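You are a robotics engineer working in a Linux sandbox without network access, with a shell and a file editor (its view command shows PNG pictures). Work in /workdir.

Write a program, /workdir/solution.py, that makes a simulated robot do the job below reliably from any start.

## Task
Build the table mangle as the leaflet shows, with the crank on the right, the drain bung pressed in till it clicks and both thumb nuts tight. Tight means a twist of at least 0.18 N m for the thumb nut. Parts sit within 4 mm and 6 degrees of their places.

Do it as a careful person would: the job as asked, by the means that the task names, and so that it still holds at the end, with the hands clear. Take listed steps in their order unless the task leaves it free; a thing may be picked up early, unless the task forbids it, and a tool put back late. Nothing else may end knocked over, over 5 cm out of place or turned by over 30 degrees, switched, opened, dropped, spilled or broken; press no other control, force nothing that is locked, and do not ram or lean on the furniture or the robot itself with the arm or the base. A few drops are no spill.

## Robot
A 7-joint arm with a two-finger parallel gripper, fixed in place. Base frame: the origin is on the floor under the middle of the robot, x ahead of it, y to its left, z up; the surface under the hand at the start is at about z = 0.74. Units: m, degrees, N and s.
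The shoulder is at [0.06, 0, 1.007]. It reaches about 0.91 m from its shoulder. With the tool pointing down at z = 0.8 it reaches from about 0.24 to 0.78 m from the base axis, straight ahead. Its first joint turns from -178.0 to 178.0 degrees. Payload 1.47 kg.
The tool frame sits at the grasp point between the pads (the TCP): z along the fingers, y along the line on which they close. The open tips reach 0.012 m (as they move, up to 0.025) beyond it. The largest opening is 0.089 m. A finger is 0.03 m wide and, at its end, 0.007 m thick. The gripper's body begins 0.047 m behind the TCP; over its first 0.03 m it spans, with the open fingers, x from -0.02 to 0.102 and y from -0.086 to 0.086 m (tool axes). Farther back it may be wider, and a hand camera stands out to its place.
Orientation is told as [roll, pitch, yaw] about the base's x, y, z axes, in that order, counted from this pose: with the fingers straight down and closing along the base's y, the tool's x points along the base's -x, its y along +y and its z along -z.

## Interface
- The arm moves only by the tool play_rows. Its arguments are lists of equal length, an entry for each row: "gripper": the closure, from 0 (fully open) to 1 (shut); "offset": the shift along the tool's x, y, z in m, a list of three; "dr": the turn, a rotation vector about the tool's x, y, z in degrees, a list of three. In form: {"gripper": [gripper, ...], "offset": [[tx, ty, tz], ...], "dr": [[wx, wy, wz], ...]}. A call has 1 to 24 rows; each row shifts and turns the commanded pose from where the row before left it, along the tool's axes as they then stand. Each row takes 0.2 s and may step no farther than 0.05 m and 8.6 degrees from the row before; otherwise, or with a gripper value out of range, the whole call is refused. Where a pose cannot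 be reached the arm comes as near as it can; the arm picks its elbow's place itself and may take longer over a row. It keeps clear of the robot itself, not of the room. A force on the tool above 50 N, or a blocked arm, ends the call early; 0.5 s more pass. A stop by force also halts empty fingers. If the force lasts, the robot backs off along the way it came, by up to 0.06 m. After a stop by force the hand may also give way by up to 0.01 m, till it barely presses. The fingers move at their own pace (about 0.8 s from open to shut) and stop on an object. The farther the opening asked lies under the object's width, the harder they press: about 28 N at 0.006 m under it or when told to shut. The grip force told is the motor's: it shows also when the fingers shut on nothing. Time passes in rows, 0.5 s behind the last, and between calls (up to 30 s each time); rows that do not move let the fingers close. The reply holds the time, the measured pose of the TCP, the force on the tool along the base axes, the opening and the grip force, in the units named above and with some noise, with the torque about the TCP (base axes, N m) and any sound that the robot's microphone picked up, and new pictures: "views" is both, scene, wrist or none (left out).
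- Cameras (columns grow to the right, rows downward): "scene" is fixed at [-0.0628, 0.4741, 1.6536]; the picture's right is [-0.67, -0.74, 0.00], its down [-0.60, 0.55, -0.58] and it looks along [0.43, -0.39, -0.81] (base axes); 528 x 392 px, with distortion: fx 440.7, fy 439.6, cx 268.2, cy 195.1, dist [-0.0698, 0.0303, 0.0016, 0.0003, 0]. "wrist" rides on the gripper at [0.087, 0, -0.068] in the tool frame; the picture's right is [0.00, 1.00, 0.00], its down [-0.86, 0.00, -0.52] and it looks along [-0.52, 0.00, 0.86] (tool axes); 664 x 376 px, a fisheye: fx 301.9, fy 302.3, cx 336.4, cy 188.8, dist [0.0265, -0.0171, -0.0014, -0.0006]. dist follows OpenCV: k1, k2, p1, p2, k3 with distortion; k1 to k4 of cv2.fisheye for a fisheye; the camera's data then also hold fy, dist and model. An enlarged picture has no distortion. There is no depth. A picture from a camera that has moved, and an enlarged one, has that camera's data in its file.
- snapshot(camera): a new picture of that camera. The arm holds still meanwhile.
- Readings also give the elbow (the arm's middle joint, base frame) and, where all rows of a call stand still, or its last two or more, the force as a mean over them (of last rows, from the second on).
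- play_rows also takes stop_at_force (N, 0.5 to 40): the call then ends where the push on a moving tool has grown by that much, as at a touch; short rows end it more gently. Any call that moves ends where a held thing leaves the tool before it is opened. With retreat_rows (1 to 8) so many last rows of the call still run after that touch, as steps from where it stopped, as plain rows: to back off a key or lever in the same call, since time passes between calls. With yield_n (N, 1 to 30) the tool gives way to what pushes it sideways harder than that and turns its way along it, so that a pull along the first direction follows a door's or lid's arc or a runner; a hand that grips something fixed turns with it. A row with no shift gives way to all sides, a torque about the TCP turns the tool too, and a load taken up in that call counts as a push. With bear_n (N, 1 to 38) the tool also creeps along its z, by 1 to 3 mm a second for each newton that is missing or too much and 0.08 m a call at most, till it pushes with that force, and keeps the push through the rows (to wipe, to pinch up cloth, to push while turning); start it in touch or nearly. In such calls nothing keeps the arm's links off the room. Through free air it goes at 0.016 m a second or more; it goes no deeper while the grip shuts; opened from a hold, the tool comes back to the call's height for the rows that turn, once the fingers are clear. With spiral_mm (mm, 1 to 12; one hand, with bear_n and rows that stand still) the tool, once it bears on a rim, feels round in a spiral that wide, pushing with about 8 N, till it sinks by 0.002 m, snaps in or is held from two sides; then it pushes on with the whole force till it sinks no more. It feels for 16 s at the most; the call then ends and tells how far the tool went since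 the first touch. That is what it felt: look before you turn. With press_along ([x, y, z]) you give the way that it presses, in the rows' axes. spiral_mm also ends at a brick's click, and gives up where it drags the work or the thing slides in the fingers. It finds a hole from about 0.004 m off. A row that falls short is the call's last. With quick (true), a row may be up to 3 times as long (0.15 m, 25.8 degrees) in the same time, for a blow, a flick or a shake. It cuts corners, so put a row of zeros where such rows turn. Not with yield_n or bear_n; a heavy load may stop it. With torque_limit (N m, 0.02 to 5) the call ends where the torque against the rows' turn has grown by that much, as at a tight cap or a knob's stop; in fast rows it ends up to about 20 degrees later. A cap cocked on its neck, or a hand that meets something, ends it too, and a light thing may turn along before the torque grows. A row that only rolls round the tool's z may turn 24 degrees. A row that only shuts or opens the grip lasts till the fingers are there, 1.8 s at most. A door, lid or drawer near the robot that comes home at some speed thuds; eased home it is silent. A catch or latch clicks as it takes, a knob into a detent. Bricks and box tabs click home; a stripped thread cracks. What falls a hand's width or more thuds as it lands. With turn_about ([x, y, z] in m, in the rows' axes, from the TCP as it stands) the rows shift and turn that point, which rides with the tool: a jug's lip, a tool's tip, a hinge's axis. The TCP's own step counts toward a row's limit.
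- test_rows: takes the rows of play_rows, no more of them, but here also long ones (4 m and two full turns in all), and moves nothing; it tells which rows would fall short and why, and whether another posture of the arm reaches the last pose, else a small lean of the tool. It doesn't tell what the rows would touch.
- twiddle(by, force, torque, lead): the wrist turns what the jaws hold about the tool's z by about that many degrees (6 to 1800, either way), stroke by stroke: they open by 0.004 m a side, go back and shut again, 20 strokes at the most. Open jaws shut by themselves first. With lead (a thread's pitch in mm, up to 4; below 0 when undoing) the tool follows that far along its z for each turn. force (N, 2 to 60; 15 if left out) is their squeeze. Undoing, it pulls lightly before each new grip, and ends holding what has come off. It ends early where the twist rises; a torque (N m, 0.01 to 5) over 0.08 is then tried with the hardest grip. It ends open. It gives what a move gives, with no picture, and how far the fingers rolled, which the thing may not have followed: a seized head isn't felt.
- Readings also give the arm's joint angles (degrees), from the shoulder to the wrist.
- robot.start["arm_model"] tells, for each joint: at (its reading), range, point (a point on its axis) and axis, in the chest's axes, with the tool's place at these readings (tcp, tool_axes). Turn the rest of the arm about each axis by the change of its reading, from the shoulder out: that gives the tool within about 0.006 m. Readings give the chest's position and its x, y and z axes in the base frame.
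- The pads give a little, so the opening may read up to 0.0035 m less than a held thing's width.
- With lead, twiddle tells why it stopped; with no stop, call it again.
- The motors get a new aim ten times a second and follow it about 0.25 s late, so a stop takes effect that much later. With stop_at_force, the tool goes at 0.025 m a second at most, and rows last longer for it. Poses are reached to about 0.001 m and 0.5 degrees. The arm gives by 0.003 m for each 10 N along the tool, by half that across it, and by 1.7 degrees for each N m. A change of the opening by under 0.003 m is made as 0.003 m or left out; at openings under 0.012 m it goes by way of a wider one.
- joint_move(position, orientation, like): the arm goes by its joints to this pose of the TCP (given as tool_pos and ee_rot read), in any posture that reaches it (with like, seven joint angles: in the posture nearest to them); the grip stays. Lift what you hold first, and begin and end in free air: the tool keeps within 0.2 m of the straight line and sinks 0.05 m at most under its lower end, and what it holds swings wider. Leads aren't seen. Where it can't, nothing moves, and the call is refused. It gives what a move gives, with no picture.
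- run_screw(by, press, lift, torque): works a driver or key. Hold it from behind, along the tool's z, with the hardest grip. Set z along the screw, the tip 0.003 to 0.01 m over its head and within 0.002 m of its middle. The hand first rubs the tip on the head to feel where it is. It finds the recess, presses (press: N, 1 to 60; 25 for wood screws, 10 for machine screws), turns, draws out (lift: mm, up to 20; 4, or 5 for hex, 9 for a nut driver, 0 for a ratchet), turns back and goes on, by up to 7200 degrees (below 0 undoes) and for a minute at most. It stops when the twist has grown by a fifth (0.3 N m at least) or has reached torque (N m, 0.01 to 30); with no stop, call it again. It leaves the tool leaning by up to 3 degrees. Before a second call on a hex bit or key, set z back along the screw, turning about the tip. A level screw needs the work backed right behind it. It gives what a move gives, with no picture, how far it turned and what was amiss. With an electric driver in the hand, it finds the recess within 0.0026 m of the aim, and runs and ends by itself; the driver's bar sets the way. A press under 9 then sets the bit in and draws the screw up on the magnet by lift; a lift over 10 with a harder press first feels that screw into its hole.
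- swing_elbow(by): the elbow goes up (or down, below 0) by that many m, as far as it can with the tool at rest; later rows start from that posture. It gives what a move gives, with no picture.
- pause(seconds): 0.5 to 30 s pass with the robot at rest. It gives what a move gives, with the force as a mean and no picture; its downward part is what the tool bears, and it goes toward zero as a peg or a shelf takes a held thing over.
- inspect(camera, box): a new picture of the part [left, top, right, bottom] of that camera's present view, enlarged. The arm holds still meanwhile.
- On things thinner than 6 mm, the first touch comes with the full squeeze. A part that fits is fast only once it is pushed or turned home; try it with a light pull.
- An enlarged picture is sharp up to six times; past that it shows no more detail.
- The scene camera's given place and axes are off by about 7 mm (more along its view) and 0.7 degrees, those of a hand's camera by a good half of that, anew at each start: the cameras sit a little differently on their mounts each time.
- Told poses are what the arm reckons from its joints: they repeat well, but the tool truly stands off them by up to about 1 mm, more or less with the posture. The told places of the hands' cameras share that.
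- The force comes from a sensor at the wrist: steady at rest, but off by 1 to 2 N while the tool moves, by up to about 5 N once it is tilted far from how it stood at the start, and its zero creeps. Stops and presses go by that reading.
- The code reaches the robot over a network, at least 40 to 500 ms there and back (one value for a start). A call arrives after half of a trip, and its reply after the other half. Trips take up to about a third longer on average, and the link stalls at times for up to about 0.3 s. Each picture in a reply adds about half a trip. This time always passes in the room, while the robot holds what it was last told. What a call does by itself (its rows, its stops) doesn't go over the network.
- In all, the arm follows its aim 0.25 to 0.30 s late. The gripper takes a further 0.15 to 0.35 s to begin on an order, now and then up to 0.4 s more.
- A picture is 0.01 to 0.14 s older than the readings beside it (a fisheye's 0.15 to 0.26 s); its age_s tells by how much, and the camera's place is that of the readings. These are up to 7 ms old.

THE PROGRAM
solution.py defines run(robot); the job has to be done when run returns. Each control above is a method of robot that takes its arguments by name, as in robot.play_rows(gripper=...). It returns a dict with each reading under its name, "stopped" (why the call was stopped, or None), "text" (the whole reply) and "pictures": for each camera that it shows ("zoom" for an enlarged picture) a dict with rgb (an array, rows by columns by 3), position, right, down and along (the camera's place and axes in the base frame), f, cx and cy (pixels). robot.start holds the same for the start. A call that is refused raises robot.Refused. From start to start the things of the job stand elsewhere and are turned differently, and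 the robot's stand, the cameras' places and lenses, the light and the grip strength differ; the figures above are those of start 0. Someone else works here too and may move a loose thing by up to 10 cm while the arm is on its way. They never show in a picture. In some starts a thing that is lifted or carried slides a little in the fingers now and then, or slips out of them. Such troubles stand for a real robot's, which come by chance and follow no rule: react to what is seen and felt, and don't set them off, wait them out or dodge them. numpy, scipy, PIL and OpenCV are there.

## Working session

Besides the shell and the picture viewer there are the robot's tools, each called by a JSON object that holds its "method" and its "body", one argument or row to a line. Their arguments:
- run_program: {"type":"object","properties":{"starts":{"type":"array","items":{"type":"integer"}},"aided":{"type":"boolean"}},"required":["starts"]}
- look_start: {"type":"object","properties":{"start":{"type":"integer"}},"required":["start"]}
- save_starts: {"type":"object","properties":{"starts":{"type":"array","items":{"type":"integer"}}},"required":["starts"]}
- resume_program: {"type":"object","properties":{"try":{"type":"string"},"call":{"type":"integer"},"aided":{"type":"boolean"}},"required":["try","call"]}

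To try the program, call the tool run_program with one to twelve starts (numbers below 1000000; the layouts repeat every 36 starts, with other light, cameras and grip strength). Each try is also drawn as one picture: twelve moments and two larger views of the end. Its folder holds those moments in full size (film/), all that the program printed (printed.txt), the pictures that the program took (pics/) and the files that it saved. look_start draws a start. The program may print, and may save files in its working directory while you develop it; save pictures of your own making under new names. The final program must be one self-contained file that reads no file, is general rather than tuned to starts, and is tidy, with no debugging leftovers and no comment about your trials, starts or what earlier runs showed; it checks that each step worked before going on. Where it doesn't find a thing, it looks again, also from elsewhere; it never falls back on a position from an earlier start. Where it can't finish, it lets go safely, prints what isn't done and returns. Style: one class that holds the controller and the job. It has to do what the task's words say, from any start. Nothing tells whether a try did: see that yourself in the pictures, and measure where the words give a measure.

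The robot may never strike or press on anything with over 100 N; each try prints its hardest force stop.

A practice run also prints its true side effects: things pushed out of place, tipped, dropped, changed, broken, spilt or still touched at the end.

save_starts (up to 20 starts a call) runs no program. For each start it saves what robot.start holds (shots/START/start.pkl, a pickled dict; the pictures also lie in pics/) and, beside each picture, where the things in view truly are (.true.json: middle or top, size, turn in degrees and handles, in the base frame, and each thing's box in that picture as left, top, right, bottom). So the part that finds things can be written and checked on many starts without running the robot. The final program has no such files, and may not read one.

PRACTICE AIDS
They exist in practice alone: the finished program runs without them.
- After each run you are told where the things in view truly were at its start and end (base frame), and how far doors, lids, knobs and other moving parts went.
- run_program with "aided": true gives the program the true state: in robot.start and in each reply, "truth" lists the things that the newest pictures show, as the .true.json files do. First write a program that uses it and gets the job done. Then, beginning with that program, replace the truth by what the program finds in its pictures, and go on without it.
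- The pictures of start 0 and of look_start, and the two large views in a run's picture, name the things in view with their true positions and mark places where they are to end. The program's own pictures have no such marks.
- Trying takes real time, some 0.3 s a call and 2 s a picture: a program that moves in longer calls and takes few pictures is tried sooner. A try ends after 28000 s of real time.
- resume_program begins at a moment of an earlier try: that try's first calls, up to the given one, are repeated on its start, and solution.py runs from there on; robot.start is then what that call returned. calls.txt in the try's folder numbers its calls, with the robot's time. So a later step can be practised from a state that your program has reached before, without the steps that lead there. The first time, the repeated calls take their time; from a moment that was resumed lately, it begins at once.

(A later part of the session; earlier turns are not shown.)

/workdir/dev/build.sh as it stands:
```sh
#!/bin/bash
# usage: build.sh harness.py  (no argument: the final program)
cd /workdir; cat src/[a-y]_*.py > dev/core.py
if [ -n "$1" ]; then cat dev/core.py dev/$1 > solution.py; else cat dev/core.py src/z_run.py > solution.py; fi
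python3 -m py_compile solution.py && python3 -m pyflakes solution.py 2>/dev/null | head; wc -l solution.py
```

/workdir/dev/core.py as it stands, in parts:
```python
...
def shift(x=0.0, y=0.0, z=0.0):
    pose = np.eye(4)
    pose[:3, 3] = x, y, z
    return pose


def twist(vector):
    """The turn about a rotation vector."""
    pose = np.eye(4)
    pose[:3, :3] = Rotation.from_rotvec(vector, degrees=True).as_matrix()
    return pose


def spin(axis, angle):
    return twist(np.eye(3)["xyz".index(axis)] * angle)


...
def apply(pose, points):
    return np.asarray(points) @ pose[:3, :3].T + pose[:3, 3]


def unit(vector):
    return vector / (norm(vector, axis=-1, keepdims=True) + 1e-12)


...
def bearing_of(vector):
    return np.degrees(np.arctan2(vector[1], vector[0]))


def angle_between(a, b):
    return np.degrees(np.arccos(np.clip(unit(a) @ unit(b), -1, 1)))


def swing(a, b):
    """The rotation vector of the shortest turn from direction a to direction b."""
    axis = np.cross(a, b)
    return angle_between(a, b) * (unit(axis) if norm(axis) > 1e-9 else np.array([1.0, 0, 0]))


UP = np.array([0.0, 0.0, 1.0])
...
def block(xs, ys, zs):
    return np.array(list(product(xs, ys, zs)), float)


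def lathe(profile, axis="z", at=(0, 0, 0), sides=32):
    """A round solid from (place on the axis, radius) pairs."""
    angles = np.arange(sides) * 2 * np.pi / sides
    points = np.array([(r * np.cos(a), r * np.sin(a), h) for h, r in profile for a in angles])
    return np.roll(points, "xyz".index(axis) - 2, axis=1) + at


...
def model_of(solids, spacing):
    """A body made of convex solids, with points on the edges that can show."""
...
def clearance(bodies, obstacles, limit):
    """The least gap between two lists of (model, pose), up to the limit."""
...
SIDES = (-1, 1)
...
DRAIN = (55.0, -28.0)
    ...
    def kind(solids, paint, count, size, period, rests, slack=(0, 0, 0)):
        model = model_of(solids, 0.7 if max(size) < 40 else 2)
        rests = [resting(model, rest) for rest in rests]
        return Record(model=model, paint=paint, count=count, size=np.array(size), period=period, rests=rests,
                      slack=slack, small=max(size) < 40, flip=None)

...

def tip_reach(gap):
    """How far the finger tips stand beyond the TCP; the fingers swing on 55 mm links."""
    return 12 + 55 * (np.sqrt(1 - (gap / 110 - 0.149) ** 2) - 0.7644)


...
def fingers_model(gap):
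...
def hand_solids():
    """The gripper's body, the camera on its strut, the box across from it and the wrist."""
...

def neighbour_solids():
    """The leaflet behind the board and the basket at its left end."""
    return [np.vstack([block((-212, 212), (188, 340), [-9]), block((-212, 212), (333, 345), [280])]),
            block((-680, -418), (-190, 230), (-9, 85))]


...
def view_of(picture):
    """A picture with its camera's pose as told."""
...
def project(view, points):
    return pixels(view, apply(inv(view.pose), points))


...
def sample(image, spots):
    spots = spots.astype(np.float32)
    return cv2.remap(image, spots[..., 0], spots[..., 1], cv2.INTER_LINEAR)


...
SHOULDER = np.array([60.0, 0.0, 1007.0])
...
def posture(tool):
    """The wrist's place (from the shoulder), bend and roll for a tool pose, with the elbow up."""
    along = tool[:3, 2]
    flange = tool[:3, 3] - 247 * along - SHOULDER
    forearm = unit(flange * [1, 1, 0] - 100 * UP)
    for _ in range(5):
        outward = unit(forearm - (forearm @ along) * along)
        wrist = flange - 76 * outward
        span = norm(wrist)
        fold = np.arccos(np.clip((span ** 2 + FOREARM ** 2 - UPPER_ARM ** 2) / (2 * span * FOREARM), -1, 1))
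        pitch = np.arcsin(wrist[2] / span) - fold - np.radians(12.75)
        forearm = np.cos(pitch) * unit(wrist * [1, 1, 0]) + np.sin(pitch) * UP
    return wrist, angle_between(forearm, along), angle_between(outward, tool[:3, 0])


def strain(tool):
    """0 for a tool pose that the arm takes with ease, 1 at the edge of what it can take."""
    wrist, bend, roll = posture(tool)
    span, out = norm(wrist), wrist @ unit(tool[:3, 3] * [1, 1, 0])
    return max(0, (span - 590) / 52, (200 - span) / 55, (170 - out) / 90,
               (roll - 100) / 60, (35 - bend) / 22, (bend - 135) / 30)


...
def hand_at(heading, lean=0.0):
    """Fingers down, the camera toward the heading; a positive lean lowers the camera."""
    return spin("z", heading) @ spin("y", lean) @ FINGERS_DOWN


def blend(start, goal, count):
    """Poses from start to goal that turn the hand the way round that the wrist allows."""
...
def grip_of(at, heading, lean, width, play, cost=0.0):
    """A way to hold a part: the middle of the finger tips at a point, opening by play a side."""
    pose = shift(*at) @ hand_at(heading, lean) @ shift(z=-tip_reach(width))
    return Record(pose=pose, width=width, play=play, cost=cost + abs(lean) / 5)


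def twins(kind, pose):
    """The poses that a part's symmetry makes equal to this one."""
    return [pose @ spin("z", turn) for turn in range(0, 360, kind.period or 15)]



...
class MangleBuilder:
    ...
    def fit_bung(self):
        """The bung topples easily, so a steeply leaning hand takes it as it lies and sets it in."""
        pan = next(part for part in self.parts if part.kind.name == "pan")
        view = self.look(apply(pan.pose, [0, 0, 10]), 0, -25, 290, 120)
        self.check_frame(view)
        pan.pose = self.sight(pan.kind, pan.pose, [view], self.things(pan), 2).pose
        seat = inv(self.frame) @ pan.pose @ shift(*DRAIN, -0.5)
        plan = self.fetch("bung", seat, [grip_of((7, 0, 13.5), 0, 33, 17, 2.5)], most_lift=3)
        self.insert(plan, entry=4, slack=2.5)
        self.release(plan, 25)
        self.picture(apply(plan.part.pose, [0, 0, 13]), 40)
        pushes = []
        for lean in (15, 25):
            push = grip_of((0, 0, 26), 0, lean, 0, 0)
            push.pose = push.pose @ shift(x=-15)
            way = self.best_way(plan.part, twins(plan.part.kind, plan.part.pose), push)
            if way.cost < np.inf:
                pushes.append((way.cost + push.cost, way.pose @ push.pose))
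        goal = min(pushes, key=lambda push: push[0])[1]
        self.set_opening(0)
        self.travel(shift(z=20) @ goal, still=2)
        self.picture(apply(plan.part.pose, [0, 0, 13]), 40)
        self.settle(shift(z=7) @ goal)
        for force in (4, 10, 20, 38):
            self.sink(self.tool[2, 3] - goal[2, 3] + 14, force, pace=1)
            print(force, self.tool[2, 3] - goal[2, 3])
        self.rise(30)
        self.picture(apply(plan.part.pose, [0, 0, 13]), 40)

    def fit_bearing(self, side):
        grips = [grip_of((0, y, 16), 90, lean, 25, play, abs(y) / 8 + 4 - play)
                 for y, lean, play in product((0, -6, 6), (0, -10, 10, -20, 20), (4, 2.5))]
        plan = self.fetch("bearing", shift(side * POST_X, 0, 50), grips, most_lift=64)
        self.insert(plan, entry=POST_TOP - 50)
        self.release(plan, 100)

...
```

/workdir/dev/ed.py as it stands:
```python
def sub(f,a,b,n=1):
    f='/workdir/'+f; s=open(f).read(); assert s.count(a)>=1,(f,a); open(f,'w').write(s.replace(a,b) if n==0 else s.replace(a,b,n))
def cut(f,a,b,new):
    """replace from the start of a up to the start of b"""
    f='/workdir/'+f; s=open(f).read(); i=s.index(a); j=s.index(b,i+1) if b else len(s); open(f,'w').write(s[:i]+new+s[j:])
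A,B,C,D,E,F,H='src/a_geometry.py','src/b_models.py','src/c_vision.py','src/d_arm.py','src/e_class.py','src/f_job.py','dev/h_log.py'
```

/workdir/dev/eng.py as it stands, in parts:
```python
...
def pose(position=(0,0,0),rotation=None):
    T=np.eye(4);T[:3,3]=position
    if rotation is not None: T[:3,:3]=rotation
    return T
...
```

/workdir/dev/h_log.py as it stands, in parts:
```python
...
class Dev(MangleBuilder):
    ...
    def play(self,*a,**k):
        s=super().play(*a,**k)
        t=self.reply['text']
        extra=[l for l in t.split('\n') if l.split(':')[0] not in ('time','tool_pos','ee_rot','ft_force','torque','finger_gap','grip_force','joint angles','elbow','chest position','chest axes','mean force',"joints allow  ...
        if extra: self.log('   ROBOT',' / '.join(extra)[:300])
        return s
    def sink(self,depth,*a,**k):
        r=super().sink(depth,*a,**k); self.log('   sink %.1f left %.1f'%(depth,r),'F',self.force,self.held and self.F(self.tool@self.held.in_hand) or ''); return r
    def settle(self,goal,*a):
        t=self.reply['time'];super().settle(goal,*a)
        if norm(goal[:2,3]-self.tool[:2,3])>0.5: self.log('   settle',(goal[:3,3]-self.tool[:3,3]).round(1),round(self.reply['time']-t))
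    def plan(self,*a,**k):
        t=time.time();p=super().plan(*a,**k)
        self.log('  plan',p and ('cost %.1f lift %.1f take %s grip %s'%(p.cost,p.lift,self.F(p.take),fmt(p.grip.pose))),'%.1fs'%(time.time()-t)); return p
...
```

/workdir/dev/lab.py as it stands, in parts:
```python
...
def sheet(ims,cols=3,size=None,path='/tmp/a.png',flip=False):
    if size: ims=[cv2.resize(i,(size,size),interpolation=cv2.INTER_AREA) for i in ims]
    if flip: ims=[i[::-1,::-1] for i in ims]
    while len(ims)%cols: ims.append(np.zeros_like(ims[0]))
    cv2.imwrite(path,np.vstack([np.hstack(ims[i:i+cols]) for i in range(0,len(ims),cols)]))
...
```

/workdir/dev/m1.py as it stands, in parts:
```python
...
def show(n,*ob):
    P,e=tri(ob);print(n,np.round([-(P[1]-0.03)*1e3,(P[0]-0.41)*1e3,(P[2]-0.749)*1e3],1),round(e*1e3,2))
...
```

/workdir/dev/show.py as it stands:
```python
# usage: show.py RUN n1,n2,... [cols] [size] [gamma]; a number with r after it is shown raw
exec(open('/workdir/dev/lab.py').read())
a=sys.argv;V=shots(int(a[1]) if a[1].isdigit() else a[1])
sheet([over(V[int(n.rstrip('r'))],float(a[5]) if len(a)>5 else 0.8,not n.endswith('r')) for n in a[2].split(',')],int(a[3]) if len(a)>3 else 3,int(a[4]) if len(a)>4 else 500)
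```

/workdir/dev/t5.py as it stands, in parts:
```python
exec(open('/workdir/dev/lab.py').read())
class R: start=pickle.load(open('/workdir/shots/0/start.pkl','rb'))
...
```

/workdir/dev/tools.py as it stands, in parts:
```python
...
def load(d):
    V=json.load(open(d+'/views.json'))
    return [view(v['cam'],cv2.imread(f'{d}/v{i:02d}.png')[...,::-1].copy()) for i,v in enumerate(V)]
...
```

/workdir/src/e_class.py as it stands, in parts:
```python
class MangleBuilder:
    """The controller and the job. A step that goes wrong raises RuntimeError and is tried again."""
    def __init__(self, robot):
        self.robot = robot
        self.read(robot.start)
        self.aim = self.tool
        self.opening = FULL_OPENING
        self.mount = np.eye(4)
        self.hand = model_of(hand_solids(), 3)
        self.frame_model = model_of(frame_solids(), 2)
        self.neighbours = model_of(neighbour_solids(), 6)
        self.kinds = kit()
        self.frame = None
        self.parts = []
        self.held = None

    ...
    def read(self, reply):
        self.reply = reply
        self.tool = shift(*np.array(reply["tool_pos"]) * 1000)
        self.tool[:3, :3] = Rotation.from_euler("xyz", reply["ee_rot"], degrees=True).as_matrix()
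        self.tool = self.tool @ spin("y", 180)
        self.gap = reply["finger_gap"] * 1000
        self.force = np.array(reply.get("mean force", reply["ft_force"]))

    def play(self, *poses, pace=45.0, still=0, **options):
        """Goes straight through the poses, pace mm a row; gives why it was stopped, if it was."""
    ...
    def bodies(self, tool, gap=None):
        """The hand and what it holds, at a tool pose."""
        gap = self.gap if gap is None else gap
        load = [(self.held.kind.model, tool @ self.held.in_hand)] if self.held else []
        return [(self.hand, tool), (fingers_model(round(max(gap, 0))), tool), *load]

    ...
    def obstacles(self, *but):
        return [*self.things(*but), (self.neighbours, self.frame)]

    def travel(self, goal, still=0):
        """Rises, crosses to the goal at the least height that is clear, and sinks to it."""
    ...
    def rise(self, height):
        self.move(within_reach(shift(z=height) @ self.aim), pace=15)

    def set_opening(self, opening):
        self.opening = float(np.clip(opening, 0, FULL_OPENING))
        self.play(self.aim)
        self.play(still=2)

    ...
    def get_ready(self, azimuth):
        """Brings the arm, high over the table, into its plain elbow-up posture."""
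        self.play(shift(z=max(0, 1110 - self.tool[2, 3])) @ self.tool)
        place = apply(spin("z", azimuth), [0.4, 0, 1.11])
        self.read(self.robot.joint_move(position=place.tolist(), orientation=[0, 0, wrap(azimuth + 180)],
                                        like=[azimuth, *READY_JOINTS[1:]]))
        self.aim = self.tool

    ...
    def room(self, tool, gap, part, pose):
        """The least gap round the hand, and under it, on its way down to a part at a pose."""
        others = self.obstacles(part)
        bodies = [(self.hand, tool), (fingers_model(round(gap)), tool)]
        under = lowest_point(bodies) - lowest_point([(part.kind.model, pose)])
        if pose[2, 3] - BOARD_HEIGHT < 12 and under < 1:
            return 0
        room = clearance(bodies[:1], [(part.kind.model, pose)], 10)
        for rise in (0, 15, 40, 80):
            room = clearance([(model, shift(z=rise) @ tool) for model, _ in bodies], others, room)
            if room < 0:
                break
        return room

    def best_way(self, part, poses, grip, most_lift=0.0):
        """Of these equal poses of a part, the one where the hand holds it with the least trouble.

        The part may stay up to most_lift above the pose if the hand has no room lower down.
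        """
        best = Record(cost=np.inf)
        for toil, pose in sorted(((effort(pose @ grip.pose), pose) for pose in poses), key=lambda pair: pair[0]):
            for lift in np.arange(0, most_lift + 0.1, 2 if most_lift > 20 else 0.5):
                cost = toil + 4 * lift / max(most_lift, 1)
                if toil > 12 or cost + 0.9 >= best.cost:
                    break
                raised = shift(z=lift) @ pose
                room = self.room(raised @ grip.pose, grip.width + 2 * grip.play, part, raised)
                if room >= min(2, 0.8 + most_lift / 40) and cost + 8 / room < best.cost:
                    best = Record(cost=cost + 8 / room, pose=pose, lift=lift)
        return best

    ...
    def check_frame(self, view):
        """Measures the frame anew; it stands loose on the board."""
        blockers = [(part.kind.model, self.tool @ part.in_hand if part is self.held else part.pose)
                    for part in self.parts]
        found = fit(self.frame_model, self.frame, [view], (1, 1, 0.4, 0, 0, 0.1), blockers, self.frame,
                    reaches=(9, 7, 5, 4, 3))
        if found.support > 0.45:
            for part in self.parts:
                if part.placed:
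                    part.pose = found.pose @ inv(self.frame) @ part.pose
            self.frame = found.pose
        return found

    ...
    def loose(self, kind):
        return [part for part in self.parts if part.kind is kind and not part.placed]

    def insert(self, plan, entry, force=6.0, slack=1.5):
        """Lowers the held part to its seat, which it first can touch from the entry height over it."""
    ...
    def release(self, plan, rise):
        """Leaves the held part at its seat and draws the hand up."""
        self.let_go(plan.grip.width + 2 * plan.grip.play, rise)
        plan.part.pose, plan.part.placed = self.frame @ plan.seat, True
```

View /workdir/runs/014_start0/film.png

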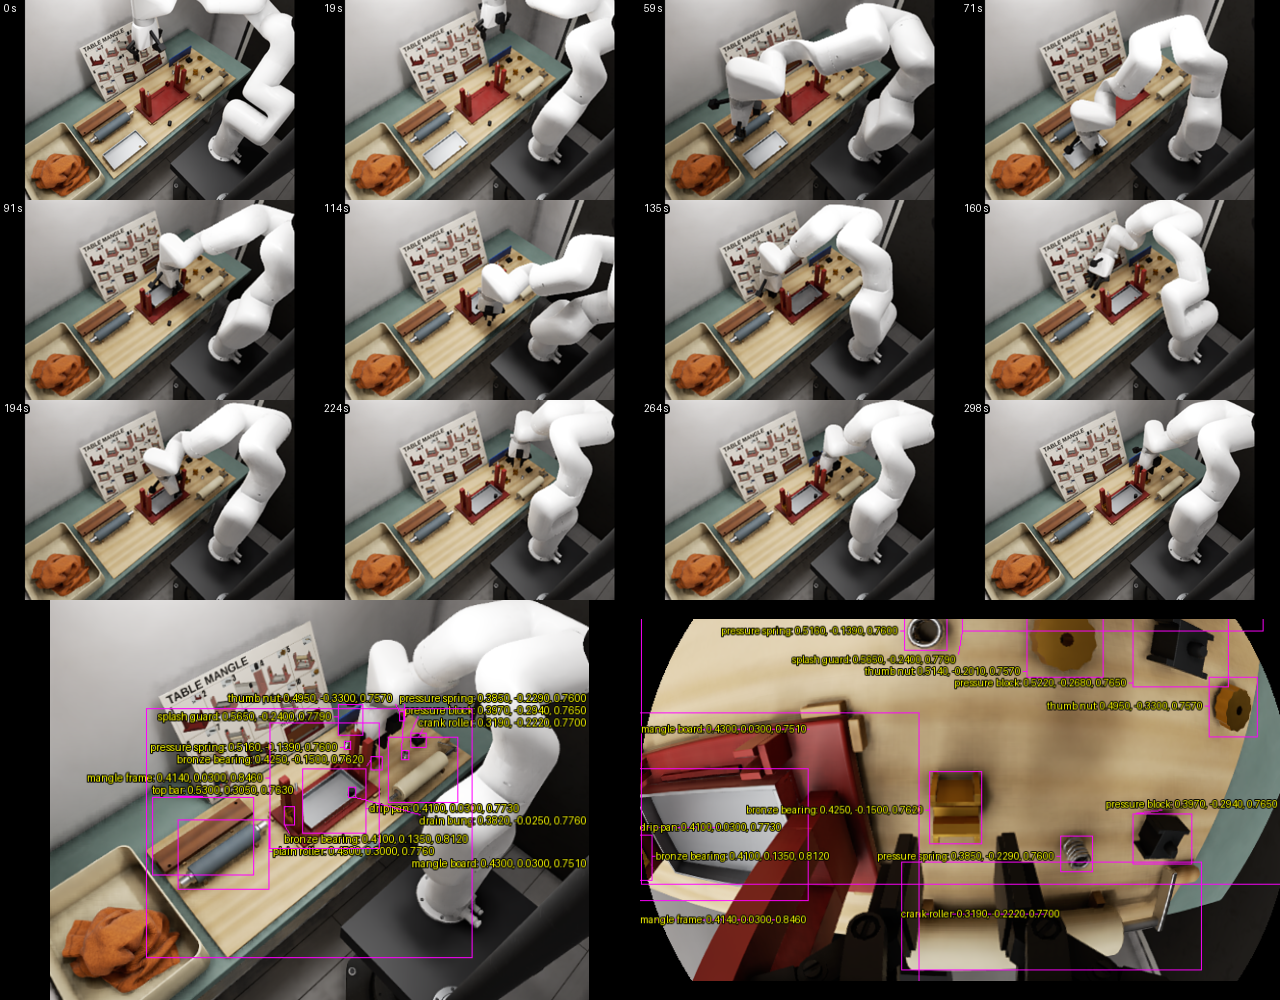

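```bash
cd /workdir && cat > dev/h_hand.py <<'E'

import pickle
def run(robot):
    b=MangleBuilder(robot); sc=view_of(robot.start['pictures']['scene']); out=[]
    b.get_ready(20)
    eye=sc.pose[:3,3]
    at=np.array([330.,180,1060])
    d=unit(at+100*UP-eye); az=bearing_of(d)
    for heading,lean,gaps in ((az,40,(0,17,33,56,88)),(az+90,0,(33,))):
        hand=hand_at(heading,lean) if lean else twist(40*hand_at(az)[:3,1]*-1)@hand_at(heading)
        goal=shift(*at)@hand
        b.play(*blend(b.tool,goal,16),still=3)
        for g in gaps:
            b.set_opening(g)
            u=project(sc,apply(b.tool,[0,0,-75])); r=85
            box=[int(u[0]-r),int(u[1]-r),int(u[0]+r),int(u[1]+r)]
            p=robot.inspect(camera='scene',box=box)['pictures']['zoom']
            out.append((p,b.tool,b.gap))
    pickle.dump(out,open('hand.pkl','wb'))
E
dev/build.sh h_hand.py
```

```text
1281 solution.py
```

{"method": "run_program", "body": {
  "starts": [0]
}}

```text
start 0: the program ran to its end; ended at 29 s after 22 calls; force stops 0; side effects: none; picture: runs/015_start0/film.png
truly, at the start (base frame, m): drip pan middle [0.33, 0.32, 0.759], turned -90.0 degrees; crank roller middle [0.319, -0.222, 0.771], turned 0.0 degrees; plain roller middle [0.45, 0.3, 0.776], turned -7.0 degrees; bronze bearing middle [0.425, -0.15, 0.762], turned -90.0 degrees; pressure block middle [0.522, -0.268, 0.765], turned 176.0 degrees; pressure spring middle [0.516, -0.139, 0.76], turned 144.0 degrees; bronze bearing middle [0.435, -0.227, 0.762], turned 41.0 degrees; pressure block middle [0.397, -0.294, 0.765], turned 174.0 degrees; pressure spring middle [0.385, -0.229, 0.76], turned 107.0 degrees; top bar middle [0.53, 0.305, 0.763], turned -90.0 degrees; splash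 guard middle [0.565, -0.24, 0.779], turned -90.0 degrees; thumb nut middle [0.514, -0.201, 0.757], turned 12.0 degrees; thumb nut middle [0.495, -0.33, 0.757], turned -90.0 degrees; drain bung middle [0.3, 0.092, 0.757], turned 50.0 degrees; mangle leaflet middle [0.675, 0.03, 0.883], turned -90.0 degrees; mangle frame middle [0.414, 0.03, 0.846], turned -90.0 degrees
truly, at the end (base frame, m): drip pan middle [0.33, 0.32, 0.759], turned -90.0 degrees; crank roller middle [0.319, -0.222, 0.771], turned 0.0 degrees; plain roller middle [0.45, 0.3, 0.776], turned -7.0 degrees; bronze bearing middle [0.425, -0.15, 0.762], turned -90.0 degrees; pressure block middle [0.522, -0.268, 0.765], turned 176.0 degrees; pressure spring middle [0.516, -0.139, 0.76], turned 144.0 degrees; bronze bearing middle [0.435, -0.227, 0.762], turned 41.0 degrees; pressure block middle [0.397, -0.294, 0.765], turned 174.0 degrees; pressure spring middle [0.385, -0.229, 0.76], turned 107.0 degrees; top bar middle [0.53, 0.305, 0.763], turned -90.0 degrees; splash guard middle [0.565, -0.24, 0.779], turned -90.0 degrees; thumb nut middle [0.514, -0.201, 0.757], turned 12.0 degrees; thumb nut middle [0.495, -0.33, 0.757], turned -90.0 degrees; drain bung middle [0.3, 0.092, 0.757], turned 50.0 degrees; mangle frame middle [0.414, 0.03, 0.846], turned -90.0 degrees; mangle board middle [0.43, 0.03, 0.751], turned -90.0 degrees
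```

```bash
cd /workdir && cat > dev/t6.py <<'E'
exec(open('/workdir/dev/lab.py').read())
D=pickle.load(open('/workdir/runs/015_start0/hand.pkl','rb'))
V=[view_of(p) for p,_,_ in D]
hand=model_of(hand_solids(),3)
# rectify onto the tool's y-z plane (or x-z for the last)
ims=[]
dx=np.array(eval(sys.argv[1])) if len(sys.argv)>1 else np.zeros(3)
for i,((p,T,g),v) in enumerate(zip(D,V)):
    v.pose=v.pose@shift(*dx)
    a=np.arange(-110,110,0.45);z=np.arange(-210,40,0.45);A,Z=np.meshgrid(a,z)
    P=np.dstack([0*A,A,Z]) if i<5 else np.dstack([A,0*A,Z])
    im=sample((255*(p['rgb'][...,::-1]/255)**0.55).astype(np.uint8),project(v,apply(T,P)))
    k=1 if i<5 else 0
    for m in (hand,fingers_model(round(max(g,0)))):
        for c in m.corners:
            q=np.c_[(c[:,k]+110)/0.45,(c[:,2]+210)/0.45].astype(np.float32); h=cv2.convexHull(q).astype(int); cv2.polylines(im,[h],True,(0,255,0),1)
    for t in range(-100,101,20): cv2.line(im,(int((t+110)/.45),0),(int((t+110)/.45),8 if t else 20),(0,0,255),1)
    for t in range(-200,41,20): cv2.putText(im,str(t),(0,int((t+210)/.45)+4),0,.4,(0,0,255),1)
    print(g,apply(inv(T),v.pose[:3,3]).round())
    ims.append(im)
sheet(ims,3)
E
python3 dev/t6.py
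```

```text
0.0 [-758.    2. -135.]
16.8 [-758.    2. -135.]
32.9 [-758.    2. -135.]
55.9 [-758.    2. -135.]
88.1 [-758.    2. -135.]
32.9 [   1. -757. -138.]
```

View /tmp/a.png

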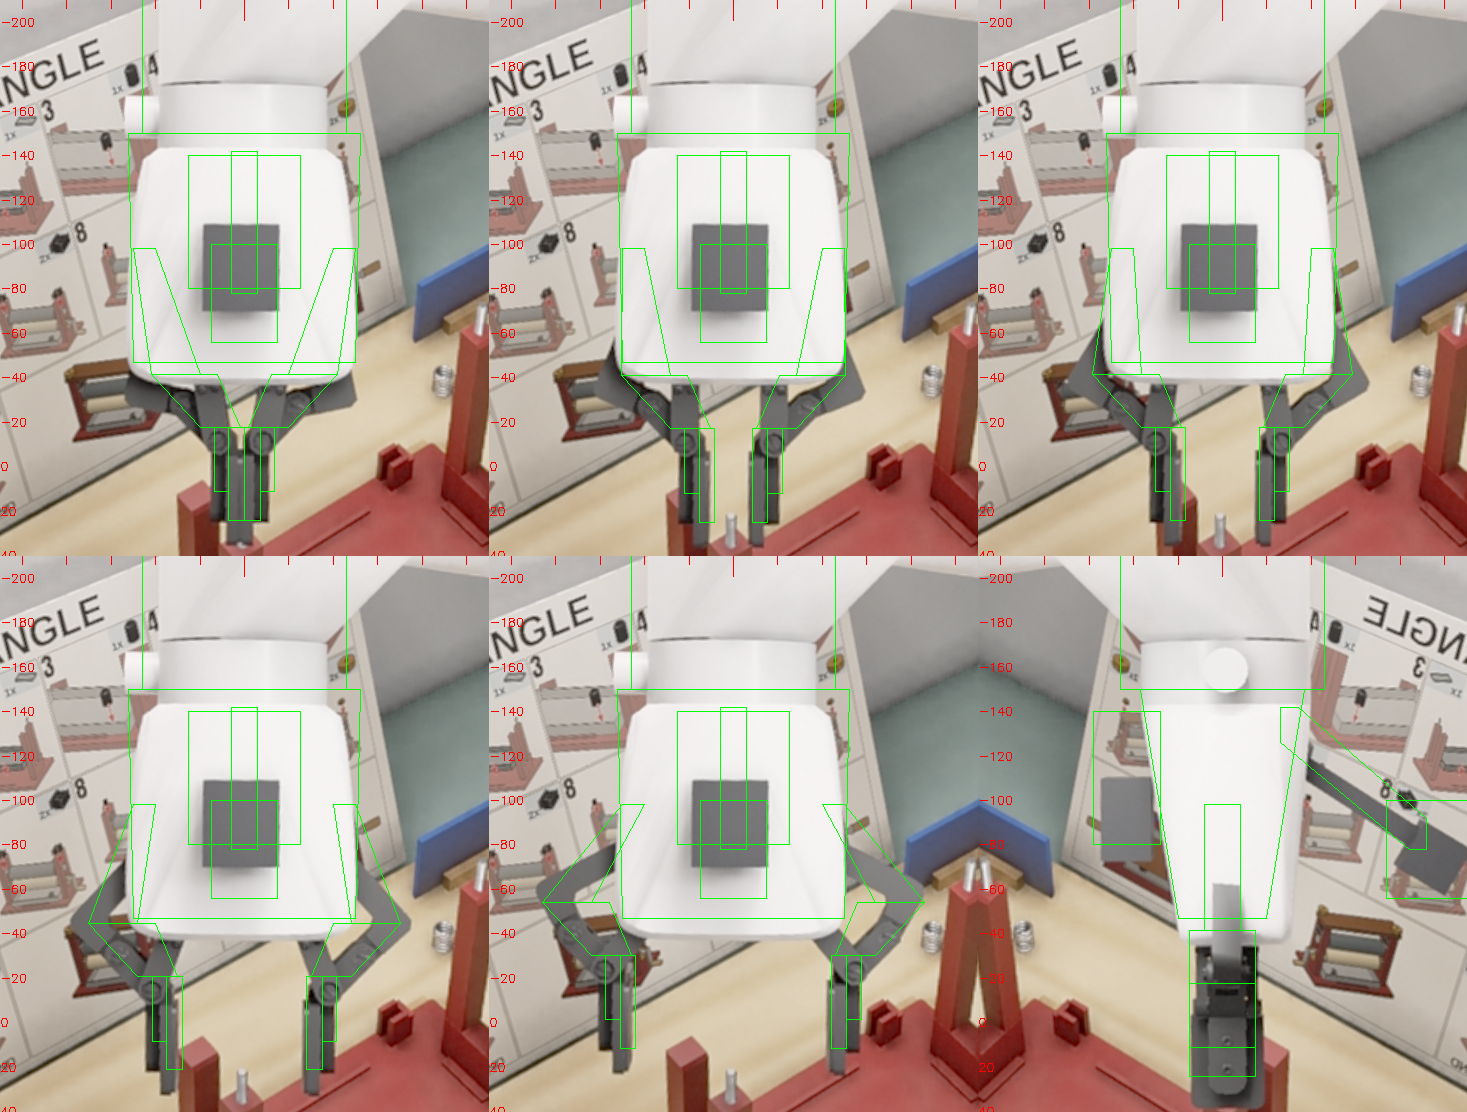

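```bash
cd /workdir
python3 - <<'X'
exec(open('/workdir/dev/ed.py').read())
cut(B,'def tip_reach','def neighbour_solids','''def link_angle(gap):
    """The fingers swing on 55 mm links; this is their angle from the tool's z, in radians."""
    return np.arcsin(gap / 110 - 0.149)


def tip_reach(gap):
    """How far the finger tips stand beyond the TCP."""
    return 55 * np.cos(link_angle(gap)) - 30


@lru_cache(maxsize=None)
def fingers_model(gap):
    half, tip, angle = gap / 2, tip_reach(gap), link_angle(gap) + 0.42
    knuckle = (35 + 60 * np.sin(angle), 60 * np.cos(angle) - 97)
    inner = ((half + 2, tip - 42), (half + 17, tip - 42), (12, -80), (30, -80))
    outer = ((half + 8, tip - 40), (half + 16, tip - 40), knuckle, (46, -98), (36, -98))
    solids = []
    for s in SIDES:
        solids += [block((-15, 15), (s * half, s * (half + 7)), (tip - 42, tip)),
                   block((-15, 15), (s * (half + 7), s * (half + 13.5)), (tip - 42, tip - 11)),
                   np.array([(x, s * y, z) for x in (-15, 15) for y, z in inner]),
                   np.array([(x, s * y, z) for x in (-7, 7) for y, z in outer])]
    return model_of(solids, 3)


def hand_solids():
    """The gripper's body, the camera on its strut, the box across from it and the wrist."""
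    return [np.vstack([block((-20, 32), (-51, 51), [-47]), block((-37, 37), (-50, 50), [-155])]),
            block((74, 112), (-15, 15), (-100, -58)),
            np.vstack([block((84, 92), (-6, 6), (-96, -80)), block((26, 34), (-6, 6), (-142, -124))]),
            block((-57, -28), (-19, 19), (-125, -81)),
            lathe(((-290, 50), (-155, 50)), sides=12)]


def forearm_solids():
    return [lathe(((-260, 70), (30, 70), (55, 40)), sides=12)]


''')
sub(D,'''    """The wrist's place (from the shoulder), bend and roll for a tool pose, with the elbow up."""''','''    """The wrist's place (from the shoulder), bend and roll, and the forearm's way, with the elbow up."""''')
sub(D,'angle_between(outward, tool[:3, 0])\n','angle_between(outward, tool[:3, 0]), forearm\n')
sub(D,'wrist, bend, roll = posture(tool)','wrist, bend, roll, _ = posture(tool)')
sub(D,'def strain(tool):','''def forearm_pose(tool):
    wrist, _, _, forearm = posture(tool)
    return shift(*SHOULDER + wrist) @ twist(swing(UP, forearm))


def strain(tool):''')
sub(E,"        self.frame_model =","        self.forearm = model_of(forearm_solids(), 8)\n        self.frame_model =")
sub(E,"        room = clearance(bodies[:1], [(part.kind.model, pose)], 10)\n","""        room = clearance(bodies[:1], [(part.kind.model, pose)], 10)
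        room = clearance([(self.forearm, forearm_pose(tool))], others, room)
""")
sub(E,"2 if most_lift > 20 else 0.5","4 if most_lift > 20 else 0.5")
sub(E,"if found.support > 0.45:\n            for part","if found.support > 0.45 and found.count > 80:\n            for part")
sub(E,"        self.read(robot.start)\n","        self.heard = \"\"\n        self.read(robot.start)\n")
sub(E,"        self.gap = reply","        self.heard += str(reply.get(\"heard\", \"\"))\n        self.gap = reply")
cut(F,'        self.insert(plan, entry=4, slack=2.5)','    def fit_bearing','''        self.heard = ""
        self.insert(plan, entry=4, slack=2.5)
        self.release(plan, 25)
        self.press_bung(plan.part)

    def press_bung(self, bung):
        """Presses the bung home with an edge of the shut finger tips, leaning away from the post."""
        pushes = []
        for lean in (15, 25, 35):
            push = grip_of((0, 0, 26), 0, lean, 0, 0)
            push.pose = push.pose @ shift(x=-15)
            way = self.best_way(bung, twins(bung.kind, bung.pose), push)
            if way.cost < np.inf:
                pushes.append((way.cost + push.cost, way.pose @ push.pose))
        goal = min(pushes, key=lambda push: push[0])[1]
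        self.set_opening(0)
        self.travel(shift(z=12) @ goal)
        self.settle(shift(z=7) @ goal, 0.8)
        for force in (22, 40, 40):
            self.sink(self.tool[2, 3] - goal[2, 3] + 3 + force / 3, force, pace=1.5)
            if "snap" in self.heard:
                break
        self.rise(30)
        print(repr(self.heard))

''')
sub(H,"as much as was asked' not in l]","as much as was asked' not in l]\n        if 'heard' in t: print([k for k in self.reply])")
X
cat > dev/t5.py <<'E'
exec(open('/workdir/dev/lab.py').read())
class R: start=pickle.load(open('/workdir/shots/0/start.pkl','rb'))
b=MangleBuilder(R); S=pickle.load(open('/workdir/runs/014_start0/state_1.pkl','rb'))
b.parts=[Record(**dict(p,kind=b.kinds[p['kind']])) for p in S.pop('parts')]; b.__dict__.update(S)
bung=b.loose(b.kinds['bung'])[0]
for lean in (30,33,36):
    for lift in (0,2,3):
        g=grip_of((7,0,13.5),0,lean,17,2.5);out=[]
        for h in range(105,150,5):
            P=b.frame@shift(*DRAIN,13+lift)@spin('z',h)
            out.append('%4.1f'%clearance([(b.hand,P@g.pose),(fingers_model(22),P@g.pose)],b.obstacles(bung),10))
        print(lean,lift,' '.join(out))
E
python3 dev/t5.py; dev/build.sh h_log.py; grep -n "real" runs/014_start0/printed.txt
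```

```text
30 0 -6.7 -3.1  0.2  0.4 -0.3 -0.9 -1.6 -1.8 -2.2
30 2 -6.7 -3.1  1.3  1.1  0.9  0.1 -0.2 -0.6 -1.3
30 3 -6.6 -3.3  0.9  2.0  1.2  0.8  0.8 -0.3 -0.7
33 0 -5.5 -1.2  1.0  0.6  0.4 -0.3 -1.1 -1.8 -1.8
33 2 -5.4 -1.2  2.2  1.8  0.9  0.3  0.2 -0.2 -1.2
33 3 -5.4 -1.2  3.0  2.3  1.5  1.0  1.0 -0.2 -0.4
36 0 -3.2  0.7  0.7  0.7  0.7  0.3 -0.6 -1.3 -5.1
36 2 -3.2  0.7  2.7  2.3  1.4  0.6  0.6 -0.0 -3.9
36 3 -3.5  1.0  3.6  2.6  1.7  1.3  1.0 -0.0 -3.4
1357 solution.py
3:   36 == 0 the drip pan call 18 real 55
11:   98 == 1 the drain bung call 42 real 132
36:  210 == 2 the left bearing call 108 real 289
45:  252 == 3 the right bearing call 129 real 364
```

{"method": "run_program", "body": {
  "starts": [0]
}}

```text
start 0: the program ran to its end; ended at 449 s after 244 calls; force stops 0; side effects: wr block1 is still touched; picture: runs/016_start0/film.png
truly, at the start (base frame, m): drip pan middle [0.33, 0.32, 0.759], turned -90.0 degrees; crank roller middle [0.319, -0.222, 0.771], turned 0.0 degrees; plain roller middle [0.45, 0.3, 0.776], turned -7.0 degrees; bronze bearing middle [0.425, -0.15, 0.762], turned -90.0 degrees; pressure block middle [0.522, -0.268, 0.765], turned 176.0 degrees; pressure spring middle [0.516, -0.139, 0.76], turned 144.0 degrees; bronze bearing middle [0.435, -0.227, 0.762], turned 41.0 degrees; pressure block middle [0.397, -0.294, 0.765], turned 174.0 degrees; pressure spring middle [0.385, -0.229, 0.76], turned 107.0 degrees; top bar middle [0.53, 0.305, 0.763], turned -90.0 degrees; splash guard middle [0.565, -0.24, 0.779], turned -90.0 degrees; thumb nut middle [0.514, -0.201, 0.757], turned 12.0 degrees; thumb nut middle [0.495, -0.33, 0.757], turned -90.0 degrees; drain bung middle [0.3, 0.092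, 0.757], turned 50.0 degrees; mangle leaflet middle [0.675, 0.03, 0.883], turned -90.0 degrees; mangle frame middle [0.414, 0.03, 0.846], turned -90.0 degrees
truly, at the end (base frame, m): drip pan middle [0.411, 0.031, 0.773], turned -90.0 degrees; crank roller middle [0.423, 0.003, 0.81], turned 0.0 degrees; plain roller middle [0.41, 0.03, 0.862], turned -180.0 degrees; bronze bearing middle [0.41, -0.076, 0.812], turned -90.0 degrees; pressure block middle [0.522, -0.268, 0.765], turned 176.0 degrees; pressure spring middle [0.516, -0.139, 0.76], turned 144.0 degrees; bronze bearing middle [0.41, 0.135, 0.812], turned 90.0 degrees; pressure block middle [0.408, 0.135, 0.95], turned -90.0 degrees; pressure spring middle [0.385, -0.229, 0.76], turned 107.0 degrees; top bar middle [0.53, 0.305, 0.763], turned -90.0 degrees; splash guard middle [0.565, -0.24, 0.779], turned -90.0 degrees; thumb nut middle [0.514, -0.201, 0.757], turned 12.0 degrees; thumb nut middle [0.495, -0.33, 0.757], turned -90.0 degrees; drain bung middle [0.383, -0.024, 0.776], turned 41.0 degrees; mangle frame middle [0.414, 0.03, 0.846], turned -90.0 degrees; mangle board middle [0.43, 0.03, 0.751], turned -90.0 degrees
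8 real 452
  327   plan cost 1.6 lift 0.0 take [-269.9 39.8 27.6 | 0.1 -0.0 180.0] grip [-26.0 0.0 13.2 | 180.0 0.0 0.0] 0.1s
  334    settle [-0.5 -0.1 -0.3] 3
  336    sink 36.5 left 0.0 F [0.5 0.5 0.1] 
  340   picked pic 32 moved [-0.6 0.3 -0.4 | -0.0 -0.3 0.0] gap 43.7 F [ 0.8  0.6 -3.8] J [10, 15, 25, 126, -10, 40, -48]
  348    hold pic 33 0.94 190 [ 1.5 -0.7 -0.5] [-0.  -0.4  0. ]
  348    frame 0.00 1 [0.0 0.0 0.0 | 0.0 0.0 0.0]
  363    sink 78.2 left 2.4 F [-0.1  0.4 -2.5] [-0.3 -0.1 113.0 | -0.0 -0.2 -0.0]
  366 == 6 the left pressure block call 192 real 527
  370   plan cost 3.1 lift 0.0 take [324.5 -13.5 -0.3 | -0.0 -0.0 -96.2] grip [-0.0 0.0 38.8 | 127.3 127.3 0.0] 0.8s
  379    sink 22.6 left 0.0 F [0.3 0.5 0.1] 
  383   picked pic 35 moved [0.5 -0.1 0.0 | 0.0 0.0 0.0] gap 25.2 F [ 0.5  0.5 -0.1] J [-30, 10, -11, 132, 3, 38, 53]
  388    hold pic 36 0.73 450 [ 1.   0.6 -0.5] [-0.   3.   0.1]
  388    frame 0.97 174 [0.2 -0.6 -0.0 | 0.0 0.0 0.0]
  393    sink 52.6 left 26.9 F [ 1.5  0.5 -0.1] [-104.8 1.2 148.4 | 0.5 -0.0 -0.2]
  395    hold pic 37 0.69 450 [-0.2 -0.1  0.4] [-0.1  0.4 -0.2]
  395    frame 0.98 140 [-0.0 0.2 -0.2 | 0.0 0.0 0.0]
  407    sink 52.3 left 29.8 F [ 1.   0.2 -0.2] [-105.0 0.9 151.3 | 0.3 0.0 0.1]
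  409    hold pic 38 0.66 450 [-0.   0.2  0.3] [-0.   0.1 -0. ]
  409    frame 0.97 136 [0.0 -0.2 -0.1 | 0.0 0.0 -0.0]
  414    sink 51.8 left 29.1 F [ 3.1  1.5 -1.1] [-104.5 1.2 150.6 | 0.6 0.1 0.1]
  416    hold pic 39 0.66 449 [-0.1 -0.3  0.1] [-0.1  0.1 -0.1]
  416    frame 0.97 138 [-0.2 0.0 -0.2 | 0.0 0.0 0.0]
  423    sink 52.5 left 29.7 F [ 3.4 -1.4 -1.7] [-105.4 1.1 151.2 | 0.2 -0.1 0.2]
  425    hold pic 40 0.64 450 [ 0.1  0.2 -0.3] [-0.   0.1 -0. ]
  425    frame 0.97 139 [0.1 -0.1 -0.0 | 0.0 0.0 -0.0]
  435    sink 52.4 left 30.6 F [ 0.2  0.5 -0.5] [-105.2 1.0 152.1 | 0.2 -0.1 0.2]
  437    hold pic 41 0.66 450 [ 0.3 -0.2  0. ] [-0.1  0.1 -0.1]
  437    frame 0.96 140 [-0.1 0.0 -0.0 | 0.0 0.0 -0.0]
  448    sink 52.5 left 43.6 F [ 4.6  0.7 -1. ] [-105.1 1.4 165.1 | 0.5 0.2 0.3]
  450 TROUBLE the block does not go in
Traceback (most recent call last):
  File "solution.py", line 1350, in run
    try: step(*args); break
         ~~~~^^^^^^^
  File "solution.py", line 1239, in fit_block
    self.insert(plan, entry=POST_TOP - 124)
    ~~~~~~~~~~~^^^^^^^^^^^^^^^^^^^^^^^^^^^^
  File "solution.py", line 1170, in insert
    raise RuntimeError(f"the {part.kind.name} does not go in")
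RuntimeError: the block does not go in
```

```bash
cd /workdir && sed -n 3,70p runs/016_start0/printed.txt | cut -c1-200; python3 dev/show.py 16 29,30,33,35r,36,38r 3 500 0.5
```

```text
   36 == 0 the drip pan call 18 real 48
   59   ends pic 10 [(np.float64(0.06), '[-290.4 -79.9 -0.8 | 0.6 0.3 -179.9]'), (np.float64(0.86), '[-290.3 -79.9 -0.8 | 0.1 -0.5 0.1]')]
   59   plan cost 2.9 lift 0.0 take [-290.3 -79.9 -0.8 | 0.1 -0.5 0.1] grip [26.0 -0.0 19.6 | 0.0 180.0 0.0] 0.3s
   67    sink 17.8 left 0.0 F [0.  0.1 0.2] 
   71   picked pic 11 moved [0.2 -0.1 0.3 | -0.2 0.5 -0.1] gap 85.9 F [ 0.1  0.  -1.3] J [35, 5, 12, 143, -1, 32, -42]
   76    hold pic 12 0.87 622 [-0.7  0.1 -0.8] [-0.2 -0.2 -0.3]
   76    frame 0.00 0 [0.0 0.0 0.0 | 0.0 0.0 -0.0]
   92    sink 163.2 left 3.1 F [-0.2  0.1  0.3] [-0.1 -0.3 14.0 | -0.0 -0.1 -0.0]
   96 == 1 the drain bung call 41 real 119
  100    frame 0.87 611 [0.0 -0.2 -0.1 | 0.0 0.0 -0.0]
  105   ends pic 15 [(np.float64(0.65), '[-52.8 -101.3 8.9 | 105.7 35.9 -105.7]'), (np.float64(0.43), '[-76.4 -119.6 8.5 | -29.5 86.5 29.5]')]
  105   plan None 0.0s
  105   move aside [-52.8 -101.3 8.9 | 105.7 35.9 -105.7] -> [-102.4 121.1 8.5 | -13.7 89.2 13.7] grip [-21.0 -0.0 13.0 | 0.0 90.0 -0.0] 0.7s
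  122    sink 16.6 left 0.0 F [0.2 0.1 0. ] 
  126   picked pic 16 moved [-0.4 -0.4 -0.3 | 0.0 0.0 -0.0] gap 16.8 F [ 0.3  0.  -0.3] J [-1, -26, 27, 169, 20, 36, 59]
  134    hold pic 17 0.65 246 [-1.5  0.2 -0.2] [ 0.1 -0.  -0.2]
  138    settle [ 0.1 -0.6  0.5] 5
  140    sink 9.0 left 4.4 F [-0.2  0.3  0.3] [-102.2 120.5 9.4 | -13.8 89.1 13.8]
  152   ends pic 19 [(np.float64(0.59), '[-102.6 121.5 8.9 | -14.0 89.2 14.0]'), (np.float64(0.39), '[-75.9 130.0 8.8 | 117.7 18.4 -117.7]')]
  152   plan cost 18.2 lift 2.5 take [-102.6 121.5 8.9 | -117.7 -18.4 -117.7] grip [20.6 0.0 34.5 | 172.6 0.0 -51.1] 1.2s
  166    sink 18.2 left 0.0 F [0.2 1.4 0. ] 
  169   picked pic 20 moved [-0.0 0.1 0.4 | -0.2 -0.0 -0.0] gap 16.8 F [ 0.1  1.4 -0.2] J [-12, 38, 3, 103, 48, 79, -144]
  175    hold pic 21 0.64 207 [0.1 0.3 0.3] [ 0.9  0.2 -0.5]
  175    frame 0.83 52 [0.8 -0.9 0.2 | 0.0 0.0 0.0]
  184    sink 4.6 left 0.0 F [-0.2 -0.6  0.7] [54.2 -27.5 16.2 | 0.2 -0.5 119.8]
  200    settle [-0.   0.8  0.1] 8
['stopped', 'text', 'time', 'tool_pos', 'ee_rot', 'ft_force', 'torque', 'finger_gap', 'grip_force', 'joint angles', 'elbow', "joints allow a turn about the tool's z of", 'chest position', 'chest axes'
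  203    ROBOT heard: snap
  203    sink 17.2 left 11.2 F [-0.1  0.4  1.2] 
'snap'
  204 == 2 the left bearing call 104 real 263
  209   plan cost 6.1 lift 64.0 take [257.3 24.9 0.2 | 0.0 0.0 -48.8] grip [-0.0 0.0 40.8 | 127.3 127.3 0.0] 3.3s
  227    sink 14.0 left 0.0 F [ 0.   0.7 -0.4] 
  230   picked pic 23 moved [0.3 -0.3 0.4 | 0.0 0.0 -0.0] gap 25.2 F [ 0.2  0.3 -0.8] J [-11, 8, -21, 134, 5, 38, 14]
  235    hold pic 24 0.88 553 [ 0.5  0.6 -0.8] [ 0.3  0.5 -0. ]
  235    frame 0.97 235 [0.0 0.4 -0.1 | 0.0 0.0 0.1]
  242    sink 59.7 left 0.0 F [-0.1  0.5 -0.9] [-105.1 0.3 113.1 | -0.1 -0.0 -0.1]
  246 == 3 the right bearing call 126 real 330
  250   plan cost 15.0 lift 64.0 take [180.2 14.1 0.2 | 0.0 0.0 -0.1] grip [-0.0 8.5 39.3 | 116.4 116.4 -20.5] 1.7s
  258    sink 18.7 left 0.0 F [0.6 0.2 0.4] 
  261   picked pic 26 moved [-0.2 0.2 0.7 | 0.0 0.0 0.2] gap 25.2 F [ 0.  -0.2 -0.8] J [-2, 15, -17, 124, -2, 61, -18]
  264    hold pic 27 0.82 500 [ 0.2  0.1 -0.3] [ 0.2  0.4 -0. ]
  264    frame 0.86 192 [-0.3 0.1 0.5 | 0.0 0.0 -0.2]
  276    sink 60.2 left 0.0 F [ 0.   0.1 -0.5] [105.1 -0.3 114.3 | -0.1 0.0 -0.1]
  280 == 4 the crank roller call 146 real 393
  283   plan cost 1.7 lift 0.0 take [225.1 -105.5 27.3 | -20.7 0.1 -0.1] grip [-26.0 -4.5 12.4 | -160.0 -0.0 -0.0] 0.1s
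  289    settle [-0.5  0.2  0.7] 2
  292    sink 35.8 left 0.0 F [0.3 0.6 0. ] 
  296   picked pic 29 moved [0.3 0.2 -0.3 | 0.5 0.2 0.3] gap 43.7 F [ 0.1  0.4 -4.7] J [-21, -18, -15, 162, -7, 36, 61]
  300    hold pic 30 0.90 173 [-0.4 -0.8 -1. ] [-0.1  0.3 -0. ]
  300    frame 0.00 0 [0.0 0.0 0.0 | 0.0 0.0 0.0]
  317    sink 122.7 left 3.2 F [ 0.1  0.6 -3.3] [1.4 -0.3 69.7 | -20.2 0.1 -0.2]
  320 == 5 the plain roller call 168 real 452
  327   plan cost 1.6 lift 0.0 take [-269.9 39.8 27.6 | 0.1 -0.0 180.0] grip [-26.0 0.0 13.2 | 180.0 0.0 0.0] 0.1s
  334    settle [-0.5 -0.1 -0.3] 3
  336    sink 36.5 left 0.0 F [0.5 0.5 0.1] 
  340   picked pic 32 moved [-0.6 0.3 -0.4 | -0.0 -0.3 0.0] gap 43.7 F [ 0.8  0.6 -3.8] J [10, 15, 25, 126, -10, 40, -48]
  348    hold pic 33 0.94 190 [ 1.5 -0.7 -0.5] [-0.  -0.4  0. ]
  348    frame 0.00 1 [0.0 0.0 0.0 | 0.0 0.0 0.0]
  363    sink 78.2 left 2.4 F [-0.1  0.4 -2.5] [-0.3 -0.1 113.0 | -0.0 -0.2 -0.0]
  366 == 6 the left pressure block call 192 real 527
  370   plan cost 3.1 lift 0.0 take [324.5 -13.5 -0.3 | -0.0 -0.0 -96.2] grip [-0.0 0.0 38.8 | 127.3 127.3 0.0] 0.8s
  379    sink 22.6 left 0.0 F [0.3 0.5 0.1] 
  383   picked pic 35 moved [0.5 -0.1 0.0 | 0.0 0.0 0.0] gap 25.2 F [ 0.5  0.5 -0.1] J [-30, 10, -11, 132, 3, 38, 53]
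  388    hold pic 36 0.73 450 [ 1.   0.6 -0.5] [-0.   3.   0.1]
  388    frame 0.97 174 [0.2 -0.6 -0.0 | 0.0 0.0 0.0]
  393    sink 52.6 left 26.9 F [ 1.5  0.5 -0.1] [-104.8 1.2 148.4 | 0.5 -0.0 -0.2]
  395    hold pic 37 0.69 450 [-0.2 -0.1  0.4] [-0.1  0.4 -0.2]
```

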